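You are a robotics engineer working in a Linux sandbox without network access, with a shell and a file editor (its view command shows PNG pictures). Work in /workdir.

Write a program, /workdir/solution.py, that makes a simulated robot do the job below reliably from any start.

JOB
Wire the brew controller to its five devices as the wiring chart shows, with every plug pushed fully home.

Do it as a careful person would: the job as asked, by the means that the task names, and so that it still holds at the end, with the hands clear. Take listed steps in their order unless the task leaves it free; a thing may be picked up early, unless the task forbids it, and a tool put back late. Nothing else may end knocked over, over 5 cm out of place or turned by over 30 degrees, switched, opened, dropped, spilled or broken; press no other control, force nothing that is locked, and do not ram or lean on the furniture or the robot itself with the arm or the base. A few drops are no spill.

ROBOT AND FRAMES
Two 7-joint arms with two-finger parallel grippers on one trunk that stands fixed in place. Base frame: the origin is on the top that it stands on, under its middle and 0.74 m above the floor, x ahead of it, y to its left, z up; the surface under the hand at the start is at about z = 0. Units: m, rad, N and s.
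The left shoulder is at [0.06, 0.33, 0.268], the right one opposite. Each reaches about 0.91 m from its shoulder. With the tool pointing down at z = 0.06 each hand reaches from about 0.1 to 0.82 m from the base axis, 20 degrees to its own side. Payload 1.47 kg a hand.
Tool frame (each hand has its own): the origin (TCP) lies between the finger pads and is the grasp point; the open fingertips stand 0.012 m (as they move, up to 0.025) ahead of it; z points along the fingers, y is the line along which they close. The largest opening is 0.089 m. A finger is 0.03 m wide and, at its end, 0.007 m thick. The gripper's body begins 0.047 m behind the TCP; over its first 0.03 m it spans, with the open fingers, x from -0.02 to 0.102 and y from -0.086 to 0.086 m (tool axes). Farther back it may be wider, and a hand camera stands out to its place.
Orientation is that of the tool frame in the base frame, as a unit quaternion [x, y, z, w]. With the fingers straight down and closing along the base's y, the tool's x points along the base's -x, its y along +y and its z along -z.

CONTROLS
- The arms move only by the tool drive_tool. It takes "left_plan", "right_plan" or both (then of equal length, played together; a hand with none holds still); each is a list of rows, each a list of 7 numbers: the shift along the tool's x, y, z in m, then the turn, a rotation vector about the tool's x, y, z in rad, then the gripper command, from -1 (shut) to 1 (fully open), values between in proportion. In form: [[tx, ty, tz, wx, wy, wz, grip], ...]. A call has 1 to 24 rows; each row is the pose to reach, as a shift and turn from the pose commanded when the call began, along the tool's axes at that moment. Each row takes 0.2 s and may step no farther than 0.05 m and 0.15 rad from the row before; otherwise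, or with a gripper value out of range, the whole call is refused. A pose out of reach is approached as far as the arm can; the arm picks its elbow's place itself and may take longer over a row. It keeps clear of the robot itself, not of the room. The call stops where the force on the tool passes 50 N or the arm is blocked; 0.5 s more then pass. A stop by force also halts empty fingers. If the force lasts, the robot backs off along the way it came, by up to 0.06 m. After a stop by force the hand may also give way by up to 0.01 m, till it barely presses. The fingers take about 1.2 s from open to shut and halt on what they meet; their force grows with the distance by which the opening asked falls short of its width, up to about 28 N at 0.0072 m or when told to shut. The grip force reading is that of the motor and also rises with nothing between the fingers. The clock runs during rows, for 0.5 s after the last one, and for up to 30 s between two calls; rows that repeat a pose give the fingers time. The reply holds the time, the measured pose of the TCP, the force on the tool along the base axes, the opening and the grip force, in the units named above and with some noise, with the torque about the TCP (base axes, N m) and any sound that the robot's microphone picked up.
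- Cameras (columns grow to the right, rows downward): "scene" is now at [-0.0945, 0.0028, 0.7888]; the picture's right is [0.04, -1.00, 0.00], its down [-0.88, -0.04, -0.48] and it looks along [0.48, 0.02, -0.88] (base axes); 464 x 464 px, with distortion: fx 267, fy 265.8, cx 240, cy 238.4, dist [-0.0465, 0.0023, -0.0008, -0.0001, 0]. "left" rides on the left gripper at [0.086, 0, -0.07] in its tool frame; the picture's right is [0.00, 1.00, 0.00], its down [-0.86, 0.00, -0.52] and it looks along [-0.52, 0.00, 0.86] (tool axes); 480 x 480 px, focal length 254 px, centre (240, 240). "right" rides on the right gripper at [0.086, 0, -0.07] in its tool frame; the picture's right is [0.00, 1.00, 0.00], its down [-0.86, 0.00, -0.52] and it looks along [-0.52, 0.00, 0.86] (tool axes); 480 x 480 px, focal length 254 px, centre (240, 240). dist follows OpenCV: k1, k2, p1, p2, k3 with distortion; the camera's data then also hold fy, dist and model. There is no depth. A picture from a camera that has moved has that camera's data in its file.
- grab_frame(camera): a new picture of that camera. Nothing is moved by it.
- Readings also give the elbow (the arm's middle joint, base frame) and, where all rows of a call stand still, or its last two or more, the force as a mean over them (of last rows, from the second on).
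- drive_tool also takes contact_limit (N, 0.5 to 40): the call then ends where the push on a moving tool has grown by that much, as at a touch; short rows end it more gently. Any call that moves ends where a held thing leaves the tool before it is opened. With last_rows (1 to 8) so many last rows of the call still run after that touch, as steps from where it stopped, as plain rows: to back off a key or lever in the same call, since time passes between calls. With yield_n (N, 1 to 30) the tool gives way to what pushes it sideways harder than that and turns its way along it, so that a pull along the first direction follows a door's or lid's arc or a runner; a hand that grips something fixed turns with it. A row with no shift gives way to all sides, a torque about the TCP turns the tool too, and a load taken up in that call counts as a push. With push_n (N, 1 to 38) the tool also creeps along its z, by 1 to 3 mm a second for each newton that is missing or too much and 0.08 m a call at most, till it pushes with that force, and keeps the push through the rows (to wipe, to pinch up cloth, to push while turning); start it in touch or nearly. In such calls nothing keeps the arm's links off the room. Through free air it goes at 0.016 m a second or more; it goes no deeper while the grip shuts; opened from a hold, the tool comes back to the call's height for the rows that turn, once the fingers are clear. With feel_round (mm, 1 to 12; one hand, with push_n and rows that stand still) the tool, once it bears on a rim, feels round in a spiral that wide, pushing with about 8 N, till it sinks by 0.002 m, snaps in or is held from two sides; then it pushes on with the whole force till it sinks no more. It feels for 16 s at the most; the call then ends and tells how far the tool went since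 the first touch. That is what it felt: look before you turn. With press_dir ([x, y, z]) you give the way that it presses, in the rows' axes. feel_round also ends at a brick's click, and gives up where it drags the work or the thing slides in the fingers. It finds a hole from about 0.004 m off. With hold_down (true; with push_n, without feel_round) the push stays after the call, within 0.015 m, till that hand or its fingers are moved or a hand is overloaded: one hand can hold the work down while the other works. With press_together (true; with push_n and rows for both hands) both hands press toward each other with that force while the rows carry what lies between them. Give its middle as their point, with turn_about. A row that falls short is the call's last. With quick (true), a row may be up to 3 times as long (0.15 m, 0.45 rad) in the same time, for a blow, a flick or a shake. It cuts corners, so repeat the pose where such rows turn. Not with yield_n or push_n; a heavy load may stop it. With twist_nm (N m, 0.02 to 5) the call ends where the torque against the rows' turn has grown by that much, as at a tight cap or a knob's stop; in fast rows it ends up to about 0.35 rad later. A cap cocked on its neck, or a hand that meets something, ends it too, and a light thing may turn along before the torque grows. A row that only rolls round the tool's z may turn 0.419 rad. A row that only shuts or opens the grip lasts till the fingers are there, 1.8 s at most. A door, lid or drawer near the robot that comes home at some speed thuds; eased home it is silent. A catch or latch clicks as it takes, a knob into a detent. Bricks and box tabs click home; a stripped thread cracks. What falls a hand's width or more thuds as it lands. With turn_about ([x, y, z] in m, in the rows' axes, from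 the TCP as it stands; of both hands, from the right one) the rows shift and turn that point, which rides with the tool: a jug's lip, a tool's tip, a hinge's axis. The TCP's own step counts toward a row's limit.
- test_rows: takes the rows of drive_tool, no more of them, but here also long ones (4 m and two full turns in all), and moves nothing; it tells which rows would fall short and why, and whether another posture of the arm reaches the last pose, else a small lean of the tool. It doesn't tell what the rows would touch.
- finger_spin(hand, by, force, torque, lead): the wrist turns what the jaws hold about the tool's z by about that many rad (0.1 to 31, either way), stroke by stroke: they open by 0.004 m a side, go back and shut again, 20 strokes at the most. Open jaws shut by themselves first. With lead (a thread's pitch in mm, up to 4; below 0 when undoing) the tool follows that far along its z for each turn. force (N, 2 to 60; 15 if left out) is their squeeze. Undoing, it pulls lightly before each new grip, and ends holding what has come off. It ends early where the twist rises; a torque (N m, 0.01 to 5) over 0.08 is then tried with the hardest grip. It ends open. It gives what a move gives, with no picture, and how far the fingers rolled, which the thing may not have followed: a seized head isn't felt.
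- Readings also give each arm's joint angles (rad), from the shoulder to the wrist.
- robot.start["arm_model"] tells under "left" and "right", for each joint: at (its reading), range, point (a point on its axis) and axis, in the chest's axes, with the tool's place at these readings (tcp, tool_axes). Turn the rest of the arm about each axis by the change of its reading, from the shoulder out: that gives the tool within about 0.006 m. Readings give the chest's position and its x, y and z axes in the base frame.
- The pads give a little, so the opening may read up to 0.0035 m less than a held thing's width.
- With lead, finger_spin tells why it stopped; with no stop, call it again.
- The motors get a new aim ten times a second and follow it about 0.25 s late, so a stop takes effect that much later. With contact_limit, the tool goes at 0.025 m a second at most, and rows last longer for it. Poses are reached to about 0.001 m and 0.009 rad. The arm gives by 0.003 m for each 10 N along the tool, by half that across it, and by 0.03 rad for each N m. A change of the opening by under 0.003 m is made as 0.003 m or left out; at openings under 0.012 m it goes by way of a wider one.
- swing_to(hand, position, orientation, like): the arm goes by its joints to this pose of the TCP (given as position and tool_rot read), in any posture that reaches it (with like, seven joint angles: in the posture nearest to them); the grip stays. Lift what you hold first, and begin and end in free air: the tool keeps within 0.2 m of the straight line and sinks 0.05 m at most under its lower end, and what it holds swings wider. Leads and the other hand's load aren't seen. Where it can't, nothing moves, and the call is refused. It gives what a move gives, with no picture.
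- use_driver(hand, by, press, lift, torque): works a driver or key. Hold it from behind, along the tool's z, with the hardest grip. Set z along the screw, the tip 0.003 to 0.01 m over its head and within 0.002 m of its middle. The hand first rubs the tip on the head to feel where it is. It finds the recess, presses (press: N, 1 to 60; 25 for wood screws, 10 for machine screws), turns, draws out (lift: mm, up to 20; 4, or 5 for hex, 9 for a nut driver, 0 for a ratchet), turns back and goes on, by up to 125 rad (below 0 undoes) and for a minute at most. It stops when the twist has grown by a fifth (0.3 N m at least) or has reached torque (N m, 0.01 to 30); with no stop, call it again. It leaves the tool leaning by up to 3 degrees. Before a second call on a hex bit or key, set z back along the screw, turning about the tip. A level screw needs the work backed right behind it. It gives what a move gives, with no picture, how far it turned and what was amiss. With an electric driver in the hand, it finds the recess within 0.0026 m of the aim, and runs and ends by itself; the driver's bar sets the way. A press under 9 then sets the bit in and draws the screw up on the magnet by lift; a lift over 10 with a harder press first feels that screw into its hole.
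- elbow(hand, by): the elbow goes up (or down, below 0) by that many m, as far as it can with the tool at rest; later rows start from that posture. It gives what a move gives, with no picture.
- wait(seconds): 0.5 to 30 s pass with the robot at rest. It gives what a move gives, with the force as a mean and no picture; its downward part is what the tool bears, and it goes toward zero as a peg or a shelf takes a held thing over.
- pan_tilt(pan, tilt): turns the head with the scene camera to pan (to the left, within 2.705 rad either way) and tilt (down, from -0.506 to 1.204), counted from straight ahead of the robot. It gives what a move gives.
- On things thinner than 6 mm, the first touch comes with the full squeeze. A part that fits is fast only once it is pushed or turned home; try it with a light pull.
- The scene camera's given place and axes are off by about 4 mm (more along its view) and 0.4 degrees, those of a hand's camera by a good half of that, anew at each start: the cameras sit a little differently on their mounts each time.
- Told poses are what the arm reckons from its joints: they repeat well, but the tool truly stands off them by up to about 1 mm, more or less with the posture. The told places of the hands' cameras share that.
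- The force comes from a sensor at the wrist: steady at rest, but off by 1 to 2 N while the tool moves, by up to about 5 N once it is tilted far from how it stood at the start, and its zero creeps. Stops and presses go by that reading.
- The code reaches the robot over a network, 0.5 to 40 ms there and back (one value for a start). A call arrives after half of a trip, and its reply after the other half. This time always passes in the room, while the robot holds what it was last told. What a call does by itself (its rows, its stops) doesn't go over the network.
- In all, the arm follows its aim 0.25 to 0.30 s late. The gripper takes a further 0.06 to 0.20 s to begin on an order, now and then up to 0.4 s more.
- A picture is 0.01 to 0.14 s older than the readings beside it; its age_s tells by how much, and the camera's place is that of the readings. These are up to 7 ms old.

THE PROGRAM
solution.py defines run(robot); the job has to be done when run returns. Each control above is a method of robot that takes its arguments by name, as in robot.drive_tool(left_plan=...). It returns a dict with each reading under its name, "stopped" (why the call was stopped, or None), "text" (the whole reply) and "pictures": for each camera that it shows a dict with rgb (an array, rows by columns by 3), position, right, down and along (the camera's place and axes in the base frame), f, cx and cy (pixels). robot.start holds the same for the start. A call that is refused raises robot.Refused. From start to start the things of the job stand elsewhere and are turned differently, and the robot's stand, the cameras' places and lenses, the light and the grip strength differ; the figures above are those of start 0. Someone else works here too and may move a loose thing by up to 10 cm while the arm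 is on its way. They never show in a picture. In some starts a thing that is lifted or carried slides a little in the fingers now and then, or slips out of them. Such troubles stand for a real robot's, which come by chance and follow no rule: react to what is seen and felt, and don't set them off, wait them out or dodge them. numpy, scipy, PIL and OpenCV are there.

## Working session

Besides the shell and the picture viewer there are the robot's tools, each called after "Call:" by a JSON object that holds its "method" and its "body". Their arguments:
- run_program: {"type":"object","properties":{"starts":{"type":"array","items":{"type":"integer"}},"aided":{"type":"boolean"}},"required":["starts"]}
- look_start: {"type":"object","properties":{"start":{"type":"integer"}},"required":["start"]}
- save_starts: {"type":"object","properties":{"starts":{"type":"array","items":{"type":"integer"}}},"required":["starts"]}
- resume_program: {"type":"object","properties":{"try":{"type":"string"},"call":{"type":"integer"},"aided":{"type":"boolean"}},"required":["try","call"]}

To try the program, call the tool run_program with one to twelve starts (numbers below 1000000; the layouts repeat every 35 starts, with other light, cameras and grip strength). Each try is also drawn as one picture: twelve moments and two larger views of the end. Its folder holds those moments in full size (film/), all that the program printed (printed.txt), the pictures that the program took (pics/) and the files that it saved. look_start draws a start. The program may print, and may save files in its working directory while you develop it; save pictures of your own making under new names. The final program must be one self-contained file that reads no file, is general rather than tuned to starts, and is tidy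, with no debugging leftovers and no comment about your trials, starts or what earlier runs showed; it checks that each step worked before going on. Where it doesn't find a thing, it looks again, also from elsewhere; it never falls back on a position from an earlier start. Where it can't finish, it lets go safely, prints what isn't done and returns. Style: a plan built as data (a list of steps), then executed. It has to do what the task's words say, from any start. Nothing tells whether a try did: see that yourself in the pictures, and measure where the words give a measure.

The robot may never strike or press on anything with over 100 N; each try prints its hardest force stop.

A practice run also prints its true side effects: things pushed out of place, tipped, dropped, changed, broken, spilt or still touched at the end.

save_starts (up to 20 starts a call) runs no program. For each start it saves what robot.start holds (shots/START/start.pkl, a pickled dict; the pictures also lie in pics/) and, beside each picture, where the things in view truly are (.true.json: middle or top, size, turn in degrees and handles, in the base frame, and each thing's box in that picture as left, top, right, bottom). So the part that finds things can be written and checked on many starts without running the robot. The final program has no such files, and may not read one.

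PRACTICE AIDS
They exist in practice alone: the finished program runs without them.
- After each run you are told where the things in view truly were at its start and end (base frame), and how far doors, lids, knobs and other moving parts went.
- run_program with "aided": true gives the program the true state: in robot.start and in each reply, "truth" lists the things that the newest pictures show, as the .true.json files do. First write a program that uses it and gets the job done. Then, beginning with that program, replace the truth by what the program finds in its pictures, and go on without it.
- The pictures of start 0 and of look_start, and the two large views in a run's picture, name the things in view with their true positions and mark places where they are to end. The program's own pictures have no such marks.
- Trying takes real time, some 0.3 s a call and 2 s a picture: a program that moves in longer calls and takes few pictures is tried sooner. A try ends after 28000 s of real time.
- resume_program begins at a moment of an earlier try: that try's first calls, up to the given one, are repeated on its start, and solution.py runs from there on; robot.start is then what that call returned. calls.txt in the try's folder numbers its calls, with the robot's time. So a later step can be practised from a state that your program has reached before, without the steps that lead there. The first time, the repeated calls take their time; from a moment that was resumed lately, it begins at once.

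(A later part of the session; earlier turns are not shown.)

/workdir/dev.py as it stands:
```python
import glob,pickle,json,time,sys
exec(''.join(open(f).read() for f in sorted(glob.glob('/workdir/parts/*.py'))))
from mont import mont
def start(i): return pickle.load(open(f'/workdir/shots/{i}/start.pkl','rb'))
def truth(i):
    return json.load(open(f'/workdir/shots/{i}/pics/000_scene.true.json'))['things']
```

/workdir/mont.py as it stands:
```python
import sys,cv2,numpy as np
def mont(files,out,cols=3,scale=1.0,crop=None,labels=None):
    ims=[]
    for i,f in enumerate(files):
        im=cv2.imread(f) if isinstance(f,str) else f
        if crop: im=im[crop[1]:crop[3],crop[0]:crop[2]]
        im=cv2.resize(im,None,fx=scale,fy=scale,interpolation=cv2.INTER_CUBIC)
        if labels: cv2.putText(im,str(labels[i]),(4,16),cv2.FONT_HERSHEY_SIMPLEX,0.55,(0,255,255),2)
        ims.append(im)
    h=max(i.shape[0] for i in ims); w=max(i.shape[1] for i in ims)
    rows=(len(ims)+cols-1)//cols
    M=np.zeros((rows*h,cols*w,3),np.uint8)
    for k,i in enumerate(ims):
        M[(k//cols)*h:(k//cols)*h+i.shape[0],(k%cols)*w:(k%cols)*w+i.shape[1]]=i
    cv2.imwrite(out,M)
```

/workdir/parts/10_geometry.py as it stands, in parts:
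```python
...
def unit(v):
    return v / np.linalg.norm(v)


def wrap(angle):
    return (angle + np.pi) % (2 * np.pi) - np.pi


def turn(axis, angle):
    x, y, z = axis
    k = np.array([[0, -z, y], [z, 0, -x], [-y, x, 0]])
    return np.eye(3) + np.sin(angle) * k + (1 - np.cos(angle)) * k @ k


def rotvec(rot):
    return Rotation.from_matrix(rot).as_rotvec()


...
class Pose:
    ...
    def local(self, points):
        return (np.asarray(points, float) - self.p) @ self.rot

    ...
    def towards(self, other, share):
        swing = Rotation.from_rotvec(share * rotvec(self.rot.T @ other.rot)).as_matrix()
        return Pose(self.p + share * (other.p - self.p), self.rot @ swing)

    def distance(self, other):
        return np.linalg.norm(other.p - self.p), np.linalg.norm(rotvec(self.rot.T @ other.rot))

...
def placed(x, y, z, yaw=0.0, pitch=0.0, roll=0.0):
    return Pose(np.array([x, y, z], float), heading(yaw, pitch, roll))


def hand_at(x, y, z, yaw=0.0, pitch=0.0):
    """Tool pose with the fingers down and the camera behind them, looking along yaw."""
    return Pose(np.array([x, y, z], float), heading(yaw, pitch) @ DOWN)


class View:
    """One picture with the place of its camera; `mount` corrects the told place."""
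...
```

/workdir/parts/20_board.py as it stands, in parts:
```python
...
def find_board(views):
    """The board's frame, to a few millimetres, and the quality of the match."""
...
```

```bash
cd /workdir; cat > parts/50_chain.py <<'E'
# ---------------------------------------------------------------- postures

class Chain:
    """An arm's joints, to foresee which posture a move will lead to."""

    def __init__(self, start, side):
        model, chest = start["arm_model"][side], np.array(start["chest position"])
        self.zero = np.array(model["at"])
        self.points = np.array(model["point"]) + chest
        self.axes = np.array([unit(np.array(a)) for a in model["axis"]])
        self.tool = Pose(model["tcp"] + chest, Rotation.from_matrix(np.array(model["tool_axes"]).T).as_matrix())
        self.low, self.high = (np.array(model["range"]) + (0.03, -0.03)).T
        self.sense = self.axes[0, 2]

    def forward(self, q):
        """The tool's pose, and a point and the direction of each joint's axis."""
        rot, shift, points, axes = np.eye(3), np.zeros(3), [], []
        for point, axis, angle in zip(self.points, self.axes, q - self.zero):
            points.append(rot @ point + shift)
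            axes.append(rot @ axis)
            rot = rot @ turn(axis, angle)
            shift = points[-1] - rot @ point
        return Pose(shift, rot) @ self.tool, np.array(points), np.array(axes)

    def linearise(self, q, goal):
        tool, points, axes = self.forward(q)
        error = np.r_[goal.p - tool.p, rotvec(goal.rot @ tool.rot.T)]
        return np.vstack([np.cross(axes, tool.p - points).T, axes.T]), error

    def solve(self, q, goal, limited=True):
        """The posture nearest to q that reaches the goal, or None."""
        for _ in range(40):
            jac, error = self.linearise(q, goal)
            if np.abs(error).max() < 3e-4:
                return q
            free = np.ones(7)
            for _ in range(2):
                step = free * (jac.T @ np.linalg.solve((jac * free) @ jac.T + 1e-5 * np.eye(6), error))
                stuck = ((q <= self.low) & (step < 0)) | ((q >= self.high) & (step > 0))
                if not (limited and stuck.any()):
                    break
                free[stuck] = 0
            q = q + step * min(1.0, 0.3 / (np.abs(step).max() + 1e-9))
            if limited:
                q = np.clip(q, self.low, self.high)
        return None

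    def trace(self, q, poses):
        """The postures along straight moves through the poses, or None."""
        trail, here = [q], self.forward(q)[0]
        for goal in poses:
            far, angle = here.distance(goal)
            for share in np.linspace(0, 1, 2 + int(max(far / 0.04, angle / 0.15)))[1:]:
                q = self.solve(q, here.towards(goal, share))
                if q is None or np.abs(q - trail[-1]).max() > 0.7:
                    return None
                trail.append(q)
            here = goal
        return trail

    def postures(self, goal):
        """Elbow-up postures that reach the goal, with the elbow leaning more or less to either side."""
        way = goal.p - self.points[0]
        seed = np.array([self.sense * np.arctan2(way[1], way[0]), 0.1, 0, 2.3, 0, 0.7, np.pi])
        middle = self.solve(seed, goal, limited=False)
        if middle is None:
            return []
        found = [middle]
        for sign in (1, -1):
            q, way_on, kept = middle, None, self.forward(middle)[1][3]
            for _ in range(30):
                null = np.linalg.svd(self.linearise(q, goal)[0])[2][-1]
                way_on = null * np.sign(sign * null[0] if way_on is None else null @ way_on)
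                q = self.solve(q + 0.2 * way_on, goal, limited=False)
                if q is None:
                    break
                elbow = self.forward(q)[1][3]
                if np.linalg.norm(elbow - self.forward(middle)[1][3]) > 0.2:
                    break
                if np.linalg.norm(elbow - kept) > 0.025:
                    found.append(q)
                    kept = elbow
        found = [np.r_[wrap(q[:3]), q[3], wrap(q[4:])] for q in found]
        found += [np.r_[wrap(q[0] + np.pi), -q[1], wrap(q[2] + np.pi), q[3:]] for q in found if abs(q[0]) > 1.4]
        return [q for q in found if np.all((q > self.low) & (q < self.high))]

    def clearance(self, q, board):
        """Room between the arm's widest parts and the side wall."""
        tool, points, axes = self.forward(q)
        parts = [points[3] - 0.09 * self.sense * axes[3], points[5] - 0.07 * self.sense * axes[5],
                 points[6], tool.at((0.07, 0, -0.08))]
        return board.local(parts)[:, 1].min() - WALL_Y - 0.057

    def strain(self, trail, board):
        """What speaks against a run of postures; infinite where it can't be done."""
        if trail is None:
            return np.inf
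        q = np.array(trail)
        room = min(self.clearance(posture, board) for posture in q)
        if room < 0.012 or q[:, 3].min() < 0.75 or q[:, 5].min() < 0.15:
            return np.inf
        lean = max(0.0, 0.5 - self.forward(q[-1])[1][3, 2])
        return (30 * max(0.0, 0.05 - room) + 2 * max(0.0, 1.5 - q[:, 3].min()) + 5 * lean
                + 2 * max(0.0, np.abs(q[:, 6]).max() - 2.85) + 0.2 * np.abs(q[:, 4]).max()
                + 0.1 * np.abs(q[:, 2]).max() + 0.05 * np.abs(np.diff(q[:, :3], axis=0)).sum())


E
cat > parts/05_data.py <<'E'
WALL_Y = -0.555
SOCKET_Z = 0.040
SOCKETS = {
    "BATTERY": (0.285, "barrel"), "HEATER": (0.177, "barrel"),
    "controller HEAT": (0.074, "barrel"), "controller POWER": (0.037, "barrel"),
    "controller TEMP": (0.0, "jack"), "controller pH": (-0.037, "jack"), "controller FAN": (-0.074, "usb"),
    "FAN": (-0.152, "usb"), "TEMP": (-0.232, "jack"), "pH": (-0.302, "jack"),
}
WIRING = {
    "red": ("HEATER", "controller HEAT"),
    "black": ("BATTERY", "controller POWER"),
    "yellow": ("controller TEMP", "TEMP"),
    "blue": ("controller pH", "pH"),
    "white": ("controller FAN", "FAN"),
}


E
cat > t8.py <<'E'
from dev import *
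import os
if not os.path.exists('boards.pkl'):
    pickle.dump([find_board([View(p) for p in start(i)['pictures'].values()])[0].p for i in range(20)],open('boards.pkl','wb'))
B=pickle.load(open('boards.pkl','rb'))
for i in range(20):
    s=start(i); board=placed(*B[i]); C={a:Chain(s,a) for a in ('left','right')}
    o='%2d y=%.2f '%(i,B[i][1]); t0=time.time()
    for col,socks in WIRING.items():
        pl=sorted([t for t in truth(i) if t['name']==col+' plug'],key=lambda t:-t['centre'][1])
        for t,so in zip(pl,socks):
            x,y,_=t['centre']; yaw=np.radians(t['yaw']+90); sy=SOCKETS[so][0]+B[i][1]
            path=[hand_at(x,y,0.15,yaw),hand_at(x,y,0.027,yaw),hand_at(x,y,0.09,yaw),hand_at(B[i][0]-0.05,sy,0.09),hand_at(B[i][0]-0.015,sy,0.06)]
            r={}
            for a,c in C.items():
                r[a]=min([c.strain(c.trace(q,path),board) for q in c.postures(path[0])]+[np.inf])
            a=min(r,key=r.get)
            o+=' %s:%s%.1f'%(col[:3],a[0].upper(),r[a]) if r[a]<99 else ' %s:**(%d)'%(col[:3],t['yaw']+90)
    print(o,'%.0fs'%(time.time()-t0))
E
python3 t8.py
```

```text
 0 y=-0.00  red:L0.1 red:L0.1 bla:L0.5 bla:L0.0 yel:L0.1 yel:R0.2 blu:L0.0 blu:**(-19) whi:R0.0 whi:R0.0 3s
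 1 y=0.05  red:L0.5 red:L0.6 bla:L0.5 bla:L0.1 yel:L0.1 yel:R0.6 blu:R0.1 blu:R0.6 whi:R0.1 whi:R0.1 3s
 2 y=-0.05  red:L0.3 red:L0.1 bla:L0.3 bla:R0.1 yel:R0.1 yel:R0.4 blu:R0.1 blu:R1.1 whi:R0.0 whi:R0.1 3s
 3 y=0.05  red:L0.1 red:L0.1 bla:L0.5 bla:R0.2 yel:L0.1 yel:R0.7 blu:L0.1 blu:R0.8 whi:L0.1 whi:R0.1 3s
 4 y=-0.05  red:L0.5 red:L0.1 bla:L0.4 bla:L0.1 yel:L0.1 yel:R0.4 blu:L0.1 blu:R0.6 whi:R0.0 whi:R0.0 3s
 5 y=0.06  red:L0.7 red:R0.4 bla:L0.5 bla:L0.1 yel:L0.4 yel:R0.6 blu:L0.1 blu:R0.7 whi:R0.0 whi:R0.0 3s
 6 y=0.00  red:L0.1 red:L0.1 bla:L0.5 bla:L0.0 yel:L0.4 yel:R0.5 blu:L0.1 blu:**(-11) whi:R0.0 whi:R0.0 3s
 7 y=0.00  red:L0.4 red:L0.3 bla:L0.5 bla:L0.1 yel:L1.4 yel:R0.6 blu:R0.1 blu:R1.5 whi:R0.0 whi:R0.0 3s
 8 y=0.05  red:L0.2 red:L0.1 bla:L0.5 bla:L0.1 yel:L0.1 yel:R0.7 blu:L0.1 blu:R0.5 whi:R0.1 whi:R0.1 3s
 9 y=-0.10  red:L0.5 red:R0.4 bla:L0.1 bla:R0.1 yel:R0.6 yel:R0.5 blu:R0.1 blu:R0.7 whi:R0.3 whi:R0.6 3s
10 y=0.05  red:L0.6 red:L0.6 bla:L0.5 bla:L0.1 yel:L0.4 yel:R0.7 blu:L0.1 blu:R0.6 whi:R0.0 whi:R0.0 3s
11 y=-0.05  red:L0.1 red:L0.1 bla:L0.3 bla:L0.1 yel:R1.5 yel:R0.5 blu:R0.1 blu:R0.8 whi:L0.2 whi:R0.6 3s
12 y=0.00  red:L0.0 red:L0.0 bla:L0.5 bla:L0.0 yel:R0.2 yel:R0.2 blu:L0.1 blu:**(13) whi:R0.1 whi:R0.1 3s
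13 y=0.00  red:L0.1 red:L0.1 bla:L0.5 bla:L0.0 yel:L0.1 yel:R0.3 blu:L0.1 blu:**(-28) whi:R0.0 whi:R0.0 3s
14 y=0.05  red:L0.6 red:L0.7 bla:L0.5 bla:L0.1 yel:L0.1 yel:R0.8 blu:L0.0 blu:R0.7 whi:R0.0 whi:R0.0 3s
15 y=0.00  red:L0.1 red:L0.1 bla:L0.5 bla:L0.0 yel:L0.1 yel:R0.6 blu:R0.1 blu:**(-2) whi:R0.0 whi:R0.0 3s
16 y=0.00  red:L0.7 red:L0.6 bla:L0.5 bla:L0.1 yel:L0.2 yel:R0.5 blu:L0.1 blu:**(-7) whi:R0.1 whi:R0.1 3s
17 y=-0.05  red:L0.1 red:L0.1 bla:L0.2 bla:L0.1 yel:R0.1 yel:R0.4 blu:R0.1 blu:R0.8 whi:R0.0 whi:R0.1 3s
18 y=-0.05  red:L0.6 red:R0.1 bla:L0.3 bla:L0.1 yel:L1.4 yel:R0.5 blu:R0.1 blu:R1.2 whi:R0.0 whi:R0.1 3s
19 y=0.00  red:L0.1 red:L0.1 bla:L0.5 bla:L0.1 yel:**(36) yel:R0.6 blu:L0.1 blu:**(-9) whi:R0.0 whi:R0.0 3s
```

```bash
cd /workdir; cat > t9.py <<'E'
from dev import *
np.set_printoptions(precision=2,suppress=True,linewidth=200)
B=pickle.load(open('boards.pkl','rb')); i=0
s=start(i); board=placed(*B[i]); c=Chain(s,'right')
x,y,yaw=0.409,-0.037,-0.33; sy=-0.302
path=[hand_at(x,y,0.15,yaw),hand_at(x,y,0.027,yaw),hand_at(x,y,0.09,yaw),hand_at(B[i][0]-0.05,sy,0.09),hand_at(B[i][0]-0.015,sy,0.06)]
for q in c.postures(path[0]):
    tr=c.trace(q,path[:4]); print(q,c.forward(q)[1][3],None if tr is None else (tr[-1],min(c.clearance(x,board) for x in tr)))
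for g in path[3:]:
  print()
  for q in c.postures(g): print(q,c.forward(q)[1][3],c.clearance(q,board))
E
python3 t9.py
```

```text
[ 0.74  0.05 -0.05  2.22  0.    0.87 -2.12] [ 0.11 -0.29  0.56] (array([ 0.43, -0.14, -0.36,  2.63, -0.08,  0.64, -3.  ]), np.float64(0.0659079881768368))
[ 1.85  0.13 -1.17  2.22  0.16  0.88 -2.23] [ 0.09 -0.26  0.56] (array([ 1.35, -0.44, -1.31,  2.6 , -0.64,  0.77, -2.59]), np.float64(-0.03450131889568015))
[ 2.04  0.26 -1.39  2.21  0.33  0.91 -2.36] [ 0.07 -0.23  0.55] None
[ 2.08  0.36 -1.45  2.2   0.44  0.95 -2.45] [ 0.05 -0.21  0.54] None
[ 2.1   0.47 -1.5   2.19  0.57  1.   -2.53] [ 0.04 -0.19  0.53] None
[ 2.11  0.58 -1.54  2.18  0.68  1.06 -2.62] [ 0.02 -0.16  0.51] None
[ 2.1   0.7  -1.58  2.16  0.79  1.14 -2.69] [ 0.01 -0.14  0.49] None
[-0.37  0.11  1.08  2.22 -0.13  0.88 -2.02] [ 0.13 -0.31  0.56] None
[-0.6   0.21  1.33  2.21 -0.26  0.9  -1.92] [ 0.15 -0.33  0.55] (array([-1.8 ,  0.43,  1.84,  2.6 , -0.63,  0.77, -2.6 ]), np.float64(-0.03253057564727419))
[-0.69  0.4   1.47  2.2  -0.49  0.96 -1.75] [ 0.18 -0.37  0.54] (array([-1.71,  0.58,  1.76,  2.58, -0.79,  0.86, -2.47]), np.float64(-0.06541775507783248))
[-0.71  0.51  1.51  2.18 -0.61  1.02 -1.66] [ 0.2  -0.38  0.52] (array([-1.67,  0.7 ,  1.73,  2.56, -0.9 ,  0.95, -2.4 ]), np.float64(-0.08670294016287411))
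[-0.71  0.62  1.55  2.17 -0.72  1.09 -1.58] [ 0.22 -0.4   0.51] (array([-1.64,  0.82,  1.72,  2.55, -0.99,  1.04, -2.33]), np.float64(-0.10471440806284232))
[-1.29 -0.13  1.97  2.22  0.16  0.88 -2.23] [ 0.09 -0.26  0.56] (array([-1.79,  0.44,  1.83,  2.6 , -0.64,  0.77, -2.59]), np.float64(-0.034551182864064174))
[-1.11 -0.26  1.76  2.21  0.33  0.91 -2.36] [ 0.07 -0.23  0.55] None
[-1.06 -0.36  1.69  2.2   0.44  0.95 -2.45] [ 0.05 -0.21  0.54] None
[-1.04 -0.47  1.64  2.19  0.57  1.   -2.53] [ 0.04 -0.19  0.53] None
[-1.04 -0.58  1.6   2.18  0.68  1.06 -2.62] [ 0.02 -0.16  0.51] None
[-1.04 -0.7   1.56  2.16  0.79  1.14 -2.69] [ 0.01 -0.14  0.49] None

[ 0.76 -0.17 -0.7   2.63 -0.18  0.65 -2.93] [ 0.08 -0.36  0.56] 0.04856204295914356
[ 1.13 -0.26 -1.08  2.62 -0.38  0.68 -2.78] [ 0.08 -0.4   0.56] 0.01406882319612767
[ 1.31 -0.4  -1.27  2.6  -0.58  0.75 -2.63] [ 0.08 -0.44  0.54] -0.022964320562399894
[ 1.38 -0.49 -1.34  2.59 -0.69  0.8  -2.55] [ 0.09 -0.46  0.53] -0.04467126205552447
[ 1.43 -0.59 -1.38  2.58 -0.8   0.87 -2.47] [ 0.09 -0.49  0.52] -0.06671754248101985
[-0.97 -0.26  1.08  2.62  0.37  0.68  2.94] [ 0.07 -0.26  0.56] 0.14330499297739263
[-1.15 -0.39  1.27  2.6   0.57  0.74  2.8 ] [ 0.07 -0.22  0.54] 0.15697825162969858
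[-1.22 -0.48  1.34  2.59  0.68  0.8   2.71] [ 0.06 -0.2   0.53] 0.1650342799155703
[-1.27 -0.59  1.38  2.58  0.79  0.86  2.63] [ 0.06 -0.17  0.52] 0.17316117331681963
[-1.71  0.59  1.76  2.58 -0.8   0.87 -2.47] [ 0.09 -0.49  0.52] -0.06683110238143125

[ 1.4   0.24 -1.29  2.52  0.41  0.6   2.91] [ 0.12 -0.26  0.55] 0.1463067632287483
[ 1.51  0.41 -1.39  2.49  0.66  0.69  2.73] [ 0.12 -0.21  0.53] 0.16350506884619426
[ 1.54  0.51 -1.42  2.48  0.79  0.75  2.64] [ 0.12 -0.18  0.52] 0.1721132266488632
[ 1.56  0.62 -1.45  2.46  0.9   0.83  2.56] [ 0.11 -0.16  0.5 ] 0.18003871080789907
[-0.91  0.1   0.96  2.53 -0.16  0.56 -2.95] [ 0.13 -0.35  0.56] 0.05859984097764603
[-1.25  0.23  1.29  2.52 -0.4   0.6  -2.77] [ 0.13 -0.39  0.55] 0.0193415735419381
[-1.36  0.4   1.39  2.49 -0.66  0.68 -2.59] [ 0.14 -0.44  0.53] -0.023888557221462943
[-1.39  0.5   1.42  2.48 -0.78  0.75 -2.5 ] [ 0.14 -0.47  0.52] -0.04656645303432134
[-1.41  0.61  1.45  2.46 -0.89  0.82 -2.42] [ 0.14 -0.49  0.5 ] -0.06836272896657597
[-1.64 -0.41  1.75  2.49  0.66  0.69  2.73] [ 0.12 -0.21  0.53] 0.16339354283999497
[-1.61 -0.51  1.72  2.48  0.79  0.75  2.64] [ 0.12 -0.18  0.52] 0.1720047191840266
[-1.59 -0.62  1.69  2.46  0.9   0.83  2.56] [ 0.11 -0.16  0.5 ] 0.1799347158944064
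[ 1.73 -0.61 -1.69  2.46 -0.89  0.82 -2.42] [ 0.14 -0.49  0.5 ] -0.06826060618858948
```

```bash
cd /workdir; python3 - <<'E'
s=open('parts/50_chain.py').read()
a=s.index('    def postures'); b=s.index('    def clearance')
s=s[:a]+'''    def postures(self, goal):
        """Elbow-up postures that reach the goal: the wrist either way round, the elbow leaning more or less."""
        way = goal.p - self.points[0]
        towards = self.sense * np.arctan2(way[1], way[0])
        found = []
        for seed in ([towards, 0.1, 0, 2.3, 0, 0.7, np.pi], [towards, 0.5, 0, 1.7, np.pi, -0.9, 0]):
            middle = self.solve(np.array(seed), goal, limited=False)
            if middle is not None:
                found += [middle] + self.leanings(middle, goal, 1) + self.leanings(middle, goal, -1)
        found = [np.r_[wrap(q[:3]), q[3], wrap(q[4:])] for q in found]
        return [q for q in found if np.all((q > self.low) & (q < self.high))]

    def leanings(self, q, goal, sign):
        """Postures met while the elbow swings to one side and the tool stays."""
        found, way = [], sign * np.eye(7)[0]
        first = last = self.forward(q)[1][3]
        for _ in range(30):
            null = np.linalg.svd(self.linearise(q, goal)[0])[2][-1]
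            way = null * np.sign(null @ way)
            q = self.solve(q + 0.15 * way, goal, limited=False)
            if q is None:
                break
            elbow = self.forward(q)[1][3]
            if np.linalg.norm(elbow - first) > 0.18:
                break
            if np.linalg.norm(elbow - last) > 0.02:
                found.append(q)
                last = elbow
        return found

'''+s[b:]
a=s.index('        if room < 0.012')
s=s[:a]+'''        if room < 0.015 or q[:, 3].min() < 0.75 or np.abs(q[:, 5]).min() < 0.15:
            return np.inf
        lean = max(0.0, 0.5 - self.forward(q[-1])[1][3, 2])
        return (30 * max(0.0, 0.06 - room) + 1.5 * max(0.0, 1.4 - q[:, 3].min()) + 3 * lean
                + 4 * max(0.0, np.abs(q[:, [4, 6]]).max() - 2.85) + 0.3 * (q[0, 5] < 0)
                + 0.05 * np.abs(q[:, 2]).max() + 0.1 * np.abs(np.diff(q[:, :3], axis=0)).sum())


'''
open('parts/50_chain.py','w').write(s)
s=open('t8.py').read()
s=s.replace("r[a]=min([c.strain(c.trace(q,path),board) for q in c.postures(path[0])]+[np.inf])","""r[a[0].upper()]=np.inf
                for q in c.postures(path[0]):
                    k=a[0].upper()+('f' if q[5]<0 else ''); r[k]=min(r.get(k,np.inf),c.strain(c.trace(q,path),board))""").replace("a[0].upper(),r[a])","a,r[a])")
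open('t8.py','w').write(s)
E
python3 t8.py
```

```text
 0 y=-0.00  red:L0.1 red:R0.1 bla:L0.4 bla:R0.1 yel:L0.1 yel:R0.4 blu:L0.1 blu:Rf0.5 whi:L0.1 whi:R0.1 5s
 1 y=0.05  red:L0.4 red:L0.5 bla:L0.4 bla:L0.1 yel:L0.1 yel:L0.7 blu:R0.1 blu:Rf0.9 whi:R0.1 whi:L0.2 5s
 2 y=-0.05  red:R0.2 red:R0.1 bla:L0.3 bla:L0.1 yel:R0.1 yel:Rf0.6 blu:R0.1 blu:Rf1.0 whi:R0.1 whi:R0.1 5s
 3 y=0.05  red:L0.3 red:L0.1 bla:L0.4 bla:R0.1 yel:L0.1 yel:L0.4 blu:R0.1 blu:Rf1.0 whi:R0.1 whi:R0.1 5s
 4 y=-0.05  red:L0.5 red:L0.2 bla:R0.5 bla:R0.1 yel:L0.1 yel:R0.7 blu:L0.1 blu:Rf0.6 whi:L0.1 whi:R0.1 5s
 5 y=0.06  red:L0.7 red:R0.2 bla:L0.4 bla:L0.1 yel:L0.2 yel:Rf0.7 blu:L0.1 blu:Rf0.6 whi:R0.1 whi:L0.2 5s
 6 y=0.00  red:L0.2 red:R0.1 bla:L0.4 bla:R0.1 yel:L0.2 yel:R0.6 blu:R0.1 blu:Rf0.6 whi:L0.1 whi:R0.1 5s
 7 y=0.00  red:L0.3 red:L0.4 bla:L0.4 bla:L0.1 yel:L0.9 yel:R0.4 blu:R0.1 blu:Rf0.8 whi:R0.1 whi:R0.1 5s
 8 y=0.05  red:L0.4 red:L0.2 bla:L0.5 bla:L0.1 yel:L0.1 yel:L0.7 blu:L0.1 blu:R0.3 whi:R0.1 whi:R0.1 5s
 9 y=-0.10  red:L0.4 red:R0.2 bla:L0.2 bla:R0.1 yel:Rf0.8 yel:R0.4 blu:R0.1 blu:Rf0.6 whi:L0.6 whi:Rf0.7 5s
10 y=0.05  red:L0.6 red:L0.6 bla:L0.4 bla:L0.1 yel:L0.2 yel:R0.4 blu:R0.1 blu:R0.8 whi:R0.1 whi:R0.1 5s
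11 y=-0.05  red:L0.1 red:R0.1 bla:L0.3 bla:R0.1 yel:Rf0.9 yel:R0.5 blu:R0.1 blu:Rf0.5 whi:L0.2 whi:L0.5 5s
12 y=0.00  red:L0.1 red:L0.1 bla:L0.5 bla:R0.1 yel:L0.1 yel:R0.3 blu:R0.1 blu:Rf0.6 whi:R0.1 whi:R0.2 5s
13 y=0.00  red:L0.2 red:R0.1 bla:L0.4 bla:R0.1 yel:L0.1 yel:R0.5 blu:L0.1 blu:Rf0.5 whi:R0.1 whi:R0.1 5s
14 y=0.05  red:L0.5 red:Lf0.9 bla:L0.5 bla:L0.1 yel:L0.1 yel:L0.7 blu:R0.1 blu:Rf0.8 whi:R0.1 whi:R0.1 5s
15 y=0.00  red:L0.1 red:L0.1 bla:L0.4 bla:L0.1 yel:L0.1 yel:R0.7 blu:R0.1 blu:Rf0.6 whi:R0.1 whi:R0.1 5s
16 y=0.00  red:Lf0.5 red:L0.6 bla:L0.5 bla:R0.1 yel:L0.1 yel:R0.4 blu:R0.1 blu:Rf0.9 whi:L0.1 whi:R0.1 5s
17 y=-0.05  red:L0.2 red:R0.1 bla:L0.3 bla:R0.1 yel:R0.2 yel:Rf0.6 blu:R0.1 blu:Rf0.5 whi:R0.1 whi:R0.1 5s
18 y=-0.05  red:L0.5 red:R0.1 bla:L0.3 bla:R0.1 yel:L1.0 yel:Rf0.7 blu:R0.1 blu:Rf0.6 whi:R0.1 whi:R0.1 4s
19 y=0.00  red:L0.1 red:L0.1 bla:L0.5 bla:R0.1 yel:Rf1.0 yel:R0.4 blu:L0.1 blu:Rf0.8 whi:R0.1 whi:R0.1 5s
```

```bash
cd /workdir && ls -la . parts runs && cat parts/00_head.py parts/05_data.py parts/10_geometry.py parts/20_board.py
```

```text
.:
total 96
drwxr-xr-x  8 agent agent 4096 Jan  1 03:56 .
drwxr-xr-x 22 root  root  4096 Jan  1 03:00 ..
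-rw-r--r--  1 agent agent 1336 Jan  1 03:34 base.py
-rw-r--r--  1 agent agent 1202 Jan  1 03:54 boards.pkl
-rw-r--r--  1 agent agent  311 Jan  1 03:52 dev.py
-rw-r--r--  1 agent agent 1304 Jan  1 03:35 geo.py
-rw-r--r--  1 agent agent 1165 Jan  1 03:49 kin.py
-rw-r--r--  1 agent agent  721 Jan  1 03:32 mont.py
drwxr-xr-x  2 agent agent 4096 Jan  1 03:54 parts
drwxr-xr-x  2 agent agent 4096 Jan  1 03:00 pics
drwxr-xr-x  9 agent agent 4096 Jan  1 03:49 runs
drwxr-xr-x 22 agent agent 4096 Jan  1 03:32 shots
-rw-r--r--  1 agent agent 1507 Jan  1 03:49 solution.py
drwxr-xr-x  3 agent agent 4096 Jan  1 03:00 start0
-rw-r--r--  1 agent agent  960 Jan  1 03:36 t1.py
-rw-r--r--  1 agent agent  667 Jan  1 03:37 t2.py
-rw-r--r--  1 agent agent  670 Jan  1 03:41 t3.py
-rw-r--r--  1 agent agent 1039 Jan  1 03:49 t4.py
-rw-r--r--  1 agent agent  878 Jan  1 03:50 t5.py
-rw-r--r--  1 agent agent  857 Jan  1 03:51 t6.py
-rw-r--r--  1 agent agent  376 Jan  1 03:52 t7.py
-rw-r--r--  1 agent agent 1200 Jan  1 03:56 t8.py
-rw-r--r--  1 agent agent  609 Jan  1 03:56 t9.py
drwxr-xr-x  2 agent agent 4096 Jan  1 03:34 tmp

parts:
total 36
drwxr-xr-x 2 agent agent 4096 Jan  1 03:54 .
drwxr-xr-x 8 agent agent 4096 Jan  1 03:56 ..
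-rw-r--r-- 1 agent agent  292 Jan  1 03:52 00_head.py
-rw-r--r-- 1 agent agent  600 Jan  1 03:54 05_data.py
-rw-r--r-- 1 agent agent 4368 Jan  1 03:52 10_geometry.py
-rw-r--r-- 1 agent agent 2956 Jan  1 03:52 20_board.py
-rw-r--r-- 1 agent agent 5262 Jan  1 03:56 50_chain.py

runs:
total 36
drwxr-xr-x 9 agent agent 4096 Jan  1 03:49 .
drwxr-xr-x 8 agent agent 4096 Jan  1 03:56 ..
drwxr-xr-x 3 agent agent 4096 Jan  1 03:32 002_start12
drwxr-xr-x 4 agent agent 4096 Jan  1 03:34 003_start12
drwxr-xr-x 4 agent agent 4096 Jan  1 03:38 004_start12
drwxr-xr-x 4 agent agent 4096 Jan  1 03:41 005_start12
drwxr-xr-x 4 agent agent 4096 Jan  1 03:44 006_start12
drwxr-xr-x 4 agent agent 4096 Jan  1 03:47 007_start12
drwxr-xr-x 4 agent agent 4096 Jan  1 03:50 008_start12
"""Wires the brew controller to its five devices, one plug after the other."""
from dataclasses import dataclass
from itertools import permutations

import cv2
import numpy as np
from scipy import ndimage
from scipy.optimize import least_squares
from scipy.spatial.transform import Rotation

WALL_Y = -0.555
SOCKET_Z = 0.040
SOCKETS = {
    "BATTERY": (0.285, "barrel"), "HEATER": (0.177, "barrel"),
    "controller HEAT": (0.074, "barrel"), "controller POWER": (0.037, "barrel"),
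    "controller TEMP": (0.0, "jack"), "controller pH": (-0.037, "jack"), "controller FAN": (-0.074, "usb"),
    "FAN": (-0.152, "usb"), "TEMP": (-0.232, "jack"), "pH": (-0.302, "jack"),
}
WIRING = {
    "red": ("HEATER", "controller HEAT"),
    "black": ("BATTERY", "controller POWER"),
    "yellow": ("controller TEMP", "TEMP"),
    "blue": ("controller pH", "pH"),
    "white": ("controller FAN", "FAN"),
}


# ---------------------------------------------------------------- geometry

DOWN = np.diag([-1.0, 1.0, -1.0])
UP = np.array([0.0, 0.0, 1.0])


def unit(v):
    return v / np.linalg.norm(v)


def wrap(angle):
    return (angle + np.pi) % (2 * np.pi) - np.pi


def turn(axis, angle):
    x, y, z = axis
    k = np.array([[0, -z, y], [z, 0, -x], [-y, x, 0]])
    return np.eye(3) + np.sin(angle) * k + (1 - np.cos(angle)) * k @ k


def rotvec(rot):
    return Rotation.from_matrix(rot).as_rotvec()


def heading(yaw=0.0, pitch=0.0, roll=0.0):
    """Axes (ahead, left, up) of a thing turned by yaw, with its nose raised by pitch."""
    return turn(UP, yaw) @ turn((0, 1, 0), -pitch) @ turn((1, 0, 0), roll)


@dataclass
class Pose:
    p: np.ndarray
    rot: np.ndarray

    def __matmul__(self, other):
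        return Pose(self.at(other.p), self.rot @ other.rot)

    def at(self, points):
        return self.p + np.asarray(points, float) @ self.rot.T

    def local(self, points):
        return (np.asarray(points, float) - self.p) @ self.rot

    def inverse(self):
        return Pose(-self.p @ self.rot, self.rot.T)

    def shifted(self, by):
        return Pose(self.p + by, self.rot)

    def at_height(self, z):
        return Pose(np.array([self.p[0], self.p[1], z]), self.rot)

    def towards(self, other, share):
        swing = Rotation.from_rotvec(share * rotvec(self.rot.T @ other.rot)).as_matrix()
        return Pose(self.p + share * (other.p - self.p), self.rot @ swing)

    def distance(self, other):
        return np.linalg.norm(other.p - self.p), np.linalg.norm(rotvec(self.rot.T @ other.rot))

    @property
    def yaw(self):
        return np.arctan2(-self.rot[0, 1], self.rot[1, 1])


def placed(x, y, z, yaw=0.0, pitch=0.0, roll=0.0):
    return Pose(np.array([x, y, z], float), heading(yaw, pitch, roll))


def hand_at(x, y, z, yaw=0.0, pitch=0.0):
    """Tool pose with the fingers down and the camera behind them, looking along yaw."""
    return Pose(np.array([x, y, z], float), heading(yaw, pitch) @ DOWN)


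class View:
    """One picture with the place of its camera; `mount` corrects the told place."""

    def __init__(self, picture, tool=None, mount=None):
        self.rgb = np.ascontiguousarray(picture["rgb"], np.float32)
        axes = np.array([picture[k] for k in ("right", "down", "along")], float).T
        self.told = Pose(np.array(picture["position"], float), Rotation.from_matrix(axes).as_matrix())
        self.focal = np.array([picture["f"], picture.get("fy", picture["f"])])
        self.centre = np.array([picture["cx"], picture["cy"]]) - 0.5
        self.dist = picture.get("dist")
        self.tool = tool
        self.remount(np.zeros(6) if mount is None else mount)

    def remount(self, mount):
        self.eye = self.told @ Pose(mount[:3], Rotation.from_rotvec(mount[3:6]).as_matrix())

    def project(self, points):
        local = self.eye.local(points)
        xy = local[..., :2] / np.maximum(local[..., 2:], 1e-3)
        if self.dist is not None:
            k1, k2, p1, p2, k3 = self.dist
            x, y = np.clip(xy[..., 0], -2, 2), np.clip(xy[..., 1], -2, 2)
            r2 = x * x + y * y
            gain = 1 + r2 * (k1 + r2 * (k2 + r2 * k3))
            xy = np.stack([x * gain + 2 * p1 * x * y + p2 * (r2 + 2 * x * x),
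                           y * gain + p1 * (r2 + 2 * y * y) + 2 * p2 * x * y], -1)
        return self.centre + self.focal * xy

    def shows(self, pixels, rim=2):
        size = np.array(self.rgb.shape[1::-1])
        return np.all((pixels >= rim) & (pixels <= size - 1 - rim), -1)

    def sample(self, pixels, image=None, method=cv2.INTER_LINEAR):
        """Values of the picture (or of a map of its size) at a 2-d array of pixels."""
        image = self.rgb if image is None else image
        return cv2.remap(image, pixels.astype(np.float32), None, method, borderMode=cv2.BORDER_REPLICATE)


def mesh(*axes):
    """All combinations of the given values, with the combination along the last axis."""
    return np.stack(np.meshgrid(*[np.atleast_1d(a) for a in axes], indexing="ij"), -1).astype(float)


def tones(rgb):
    """Log brightness, red against green and yellow against blue: shade changes only the first."""
    r, g, b = np.moveaxis(np.log(np.asarray(rgb, np.float32) + 8), -1, 0)
    return np.stack([(r + g + b) / 3, r - g, (r + g) / 2 - b], -1)


# ---------------------------------------------------------------- finding the board

# Patches of the board's look: x from, x to, y middle, width, height, colour.
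BOARD_LOOK = [
    (0.004, 0.080, 0.285, 0.054, 0.065, (45, 40, 36)),
    (0.002, 0.008, 0.177, 0.088, 0.064, (45, 72, 52)),
    (0.004, 0.086, 0.221, 0.004, 0.064, (45, 72, 52)),
    (0.004, 0.086, 0.133, 0.004, 0.064, (45, 72, 52)),
    (0.022, 0.074, 0.177, 0.054, 0.067, (120, 112, 105)),
    (0.003, 0.012, 0.000, 0.184, 0.073, (215, 205, 190)),
    (0.014, 0.066, 0.070, 0.044, 0.073, (215, 205, 190)),
    (0.014, 0.066, -0.070, 0.044, 0.073, (215, 205, 190)),
    (0.019, 0.045, 0.000, 0.082, 0.073, (34, 34, 30)),
    (0.012, 0.054, -0.152, 0.040, 0.070, (55, 50, 45)),
    (0.003, 0.020, -0.232, 0.042, 0.065, (195, 145, 25)),
    (0.003, 0.050, -0.302, 0.042, 0.065, (35, 58, 90)),
    (-0.030, -0.015, 0.000, 0.660, 0.000, (135, 92, 50)),
    (0.020, 0.060, 0.375, 0.030, 0.000, (150, 105, 58)),
    (0.020, 0.060, -0.400, 0.030, 0.000, (150, 105, 58)),
]


def board_match(views, poses):
    """How well the board's look fits the pictures (-1 to 1), for each (x, y, yaw)."""
    points, colours = [], []
    for x0, x1, y, width, z, colour in BOARD_LOOK:
        along = np.linspace(x0, x1, 1 + int((x1 - x0) / 0.012 + 0.5))
        across = y + np.linspace(-0.5, 0.5, 2 + int(width / 0.015)) * width
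        points.append(mesh(along, across, z).reshape(-1, 3))
        colours += [colour] * len(points[-1])
    points, model = np.concatenate(points), tones(colours) * (1, 2, 1.5)
    x, y, yaw = poses.T[:, :, None]
    world = np.stack([x + np.cos(yaw) * points[:, 0] - np.sin(yaw) * points[:, 1],
                      y + np.sin(yaw) * points[:, 0] + np.cos(yaw) * points[:, 1],
                      0 * x + points[:, 2]], -1)
    total, weight = 0.0, 0.5
    for view in views:
        pixels = view.project(world)
        seen = view.shows(pixels)[..., None]
        count = seen.sum(1, keepdims=True) + 1e-6
        a, b = [(v - (v * seen).sum(1, keepdims=True) / count) * seen
                for v in (tones(view.sample(pixels)) * (1, 2, 1.5), model[None])]
        share = count[:, 0, 0] / len(points)
        total += share * (a * b).sum((1, 2)) / np.sqrt((a * a).sum((1, 2)) * (b * b).sum((1, 2)) + 1e-6)
        weight += share
    return total / weight


def find_board(views):
    """The board's frame, to a few millimetres, and the quality of the match."""
    poses = mesh(np.arange(0.3, 0.7, 0.016), np.arange(-0.32, 0.32, 0.016), np.arange(-0.24, 0.25, 0.08))
    poses = poses.reshape(-1, 3)
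    for step in (0.008, 0.003, 0.001, 0.0):
        match = np.concatenate([board_match(views, part) for part in np.array_split(poses, 1 + len(poses) // 500)])
        best = poses[match.argmax()]
        near = np.arange(-3, 4) * step
        poses = best + mesh(near, near, 4 * near).reshape(-1, 3)
    return placed(best[0], best[1], 0.0, best[2]), match.max()
```

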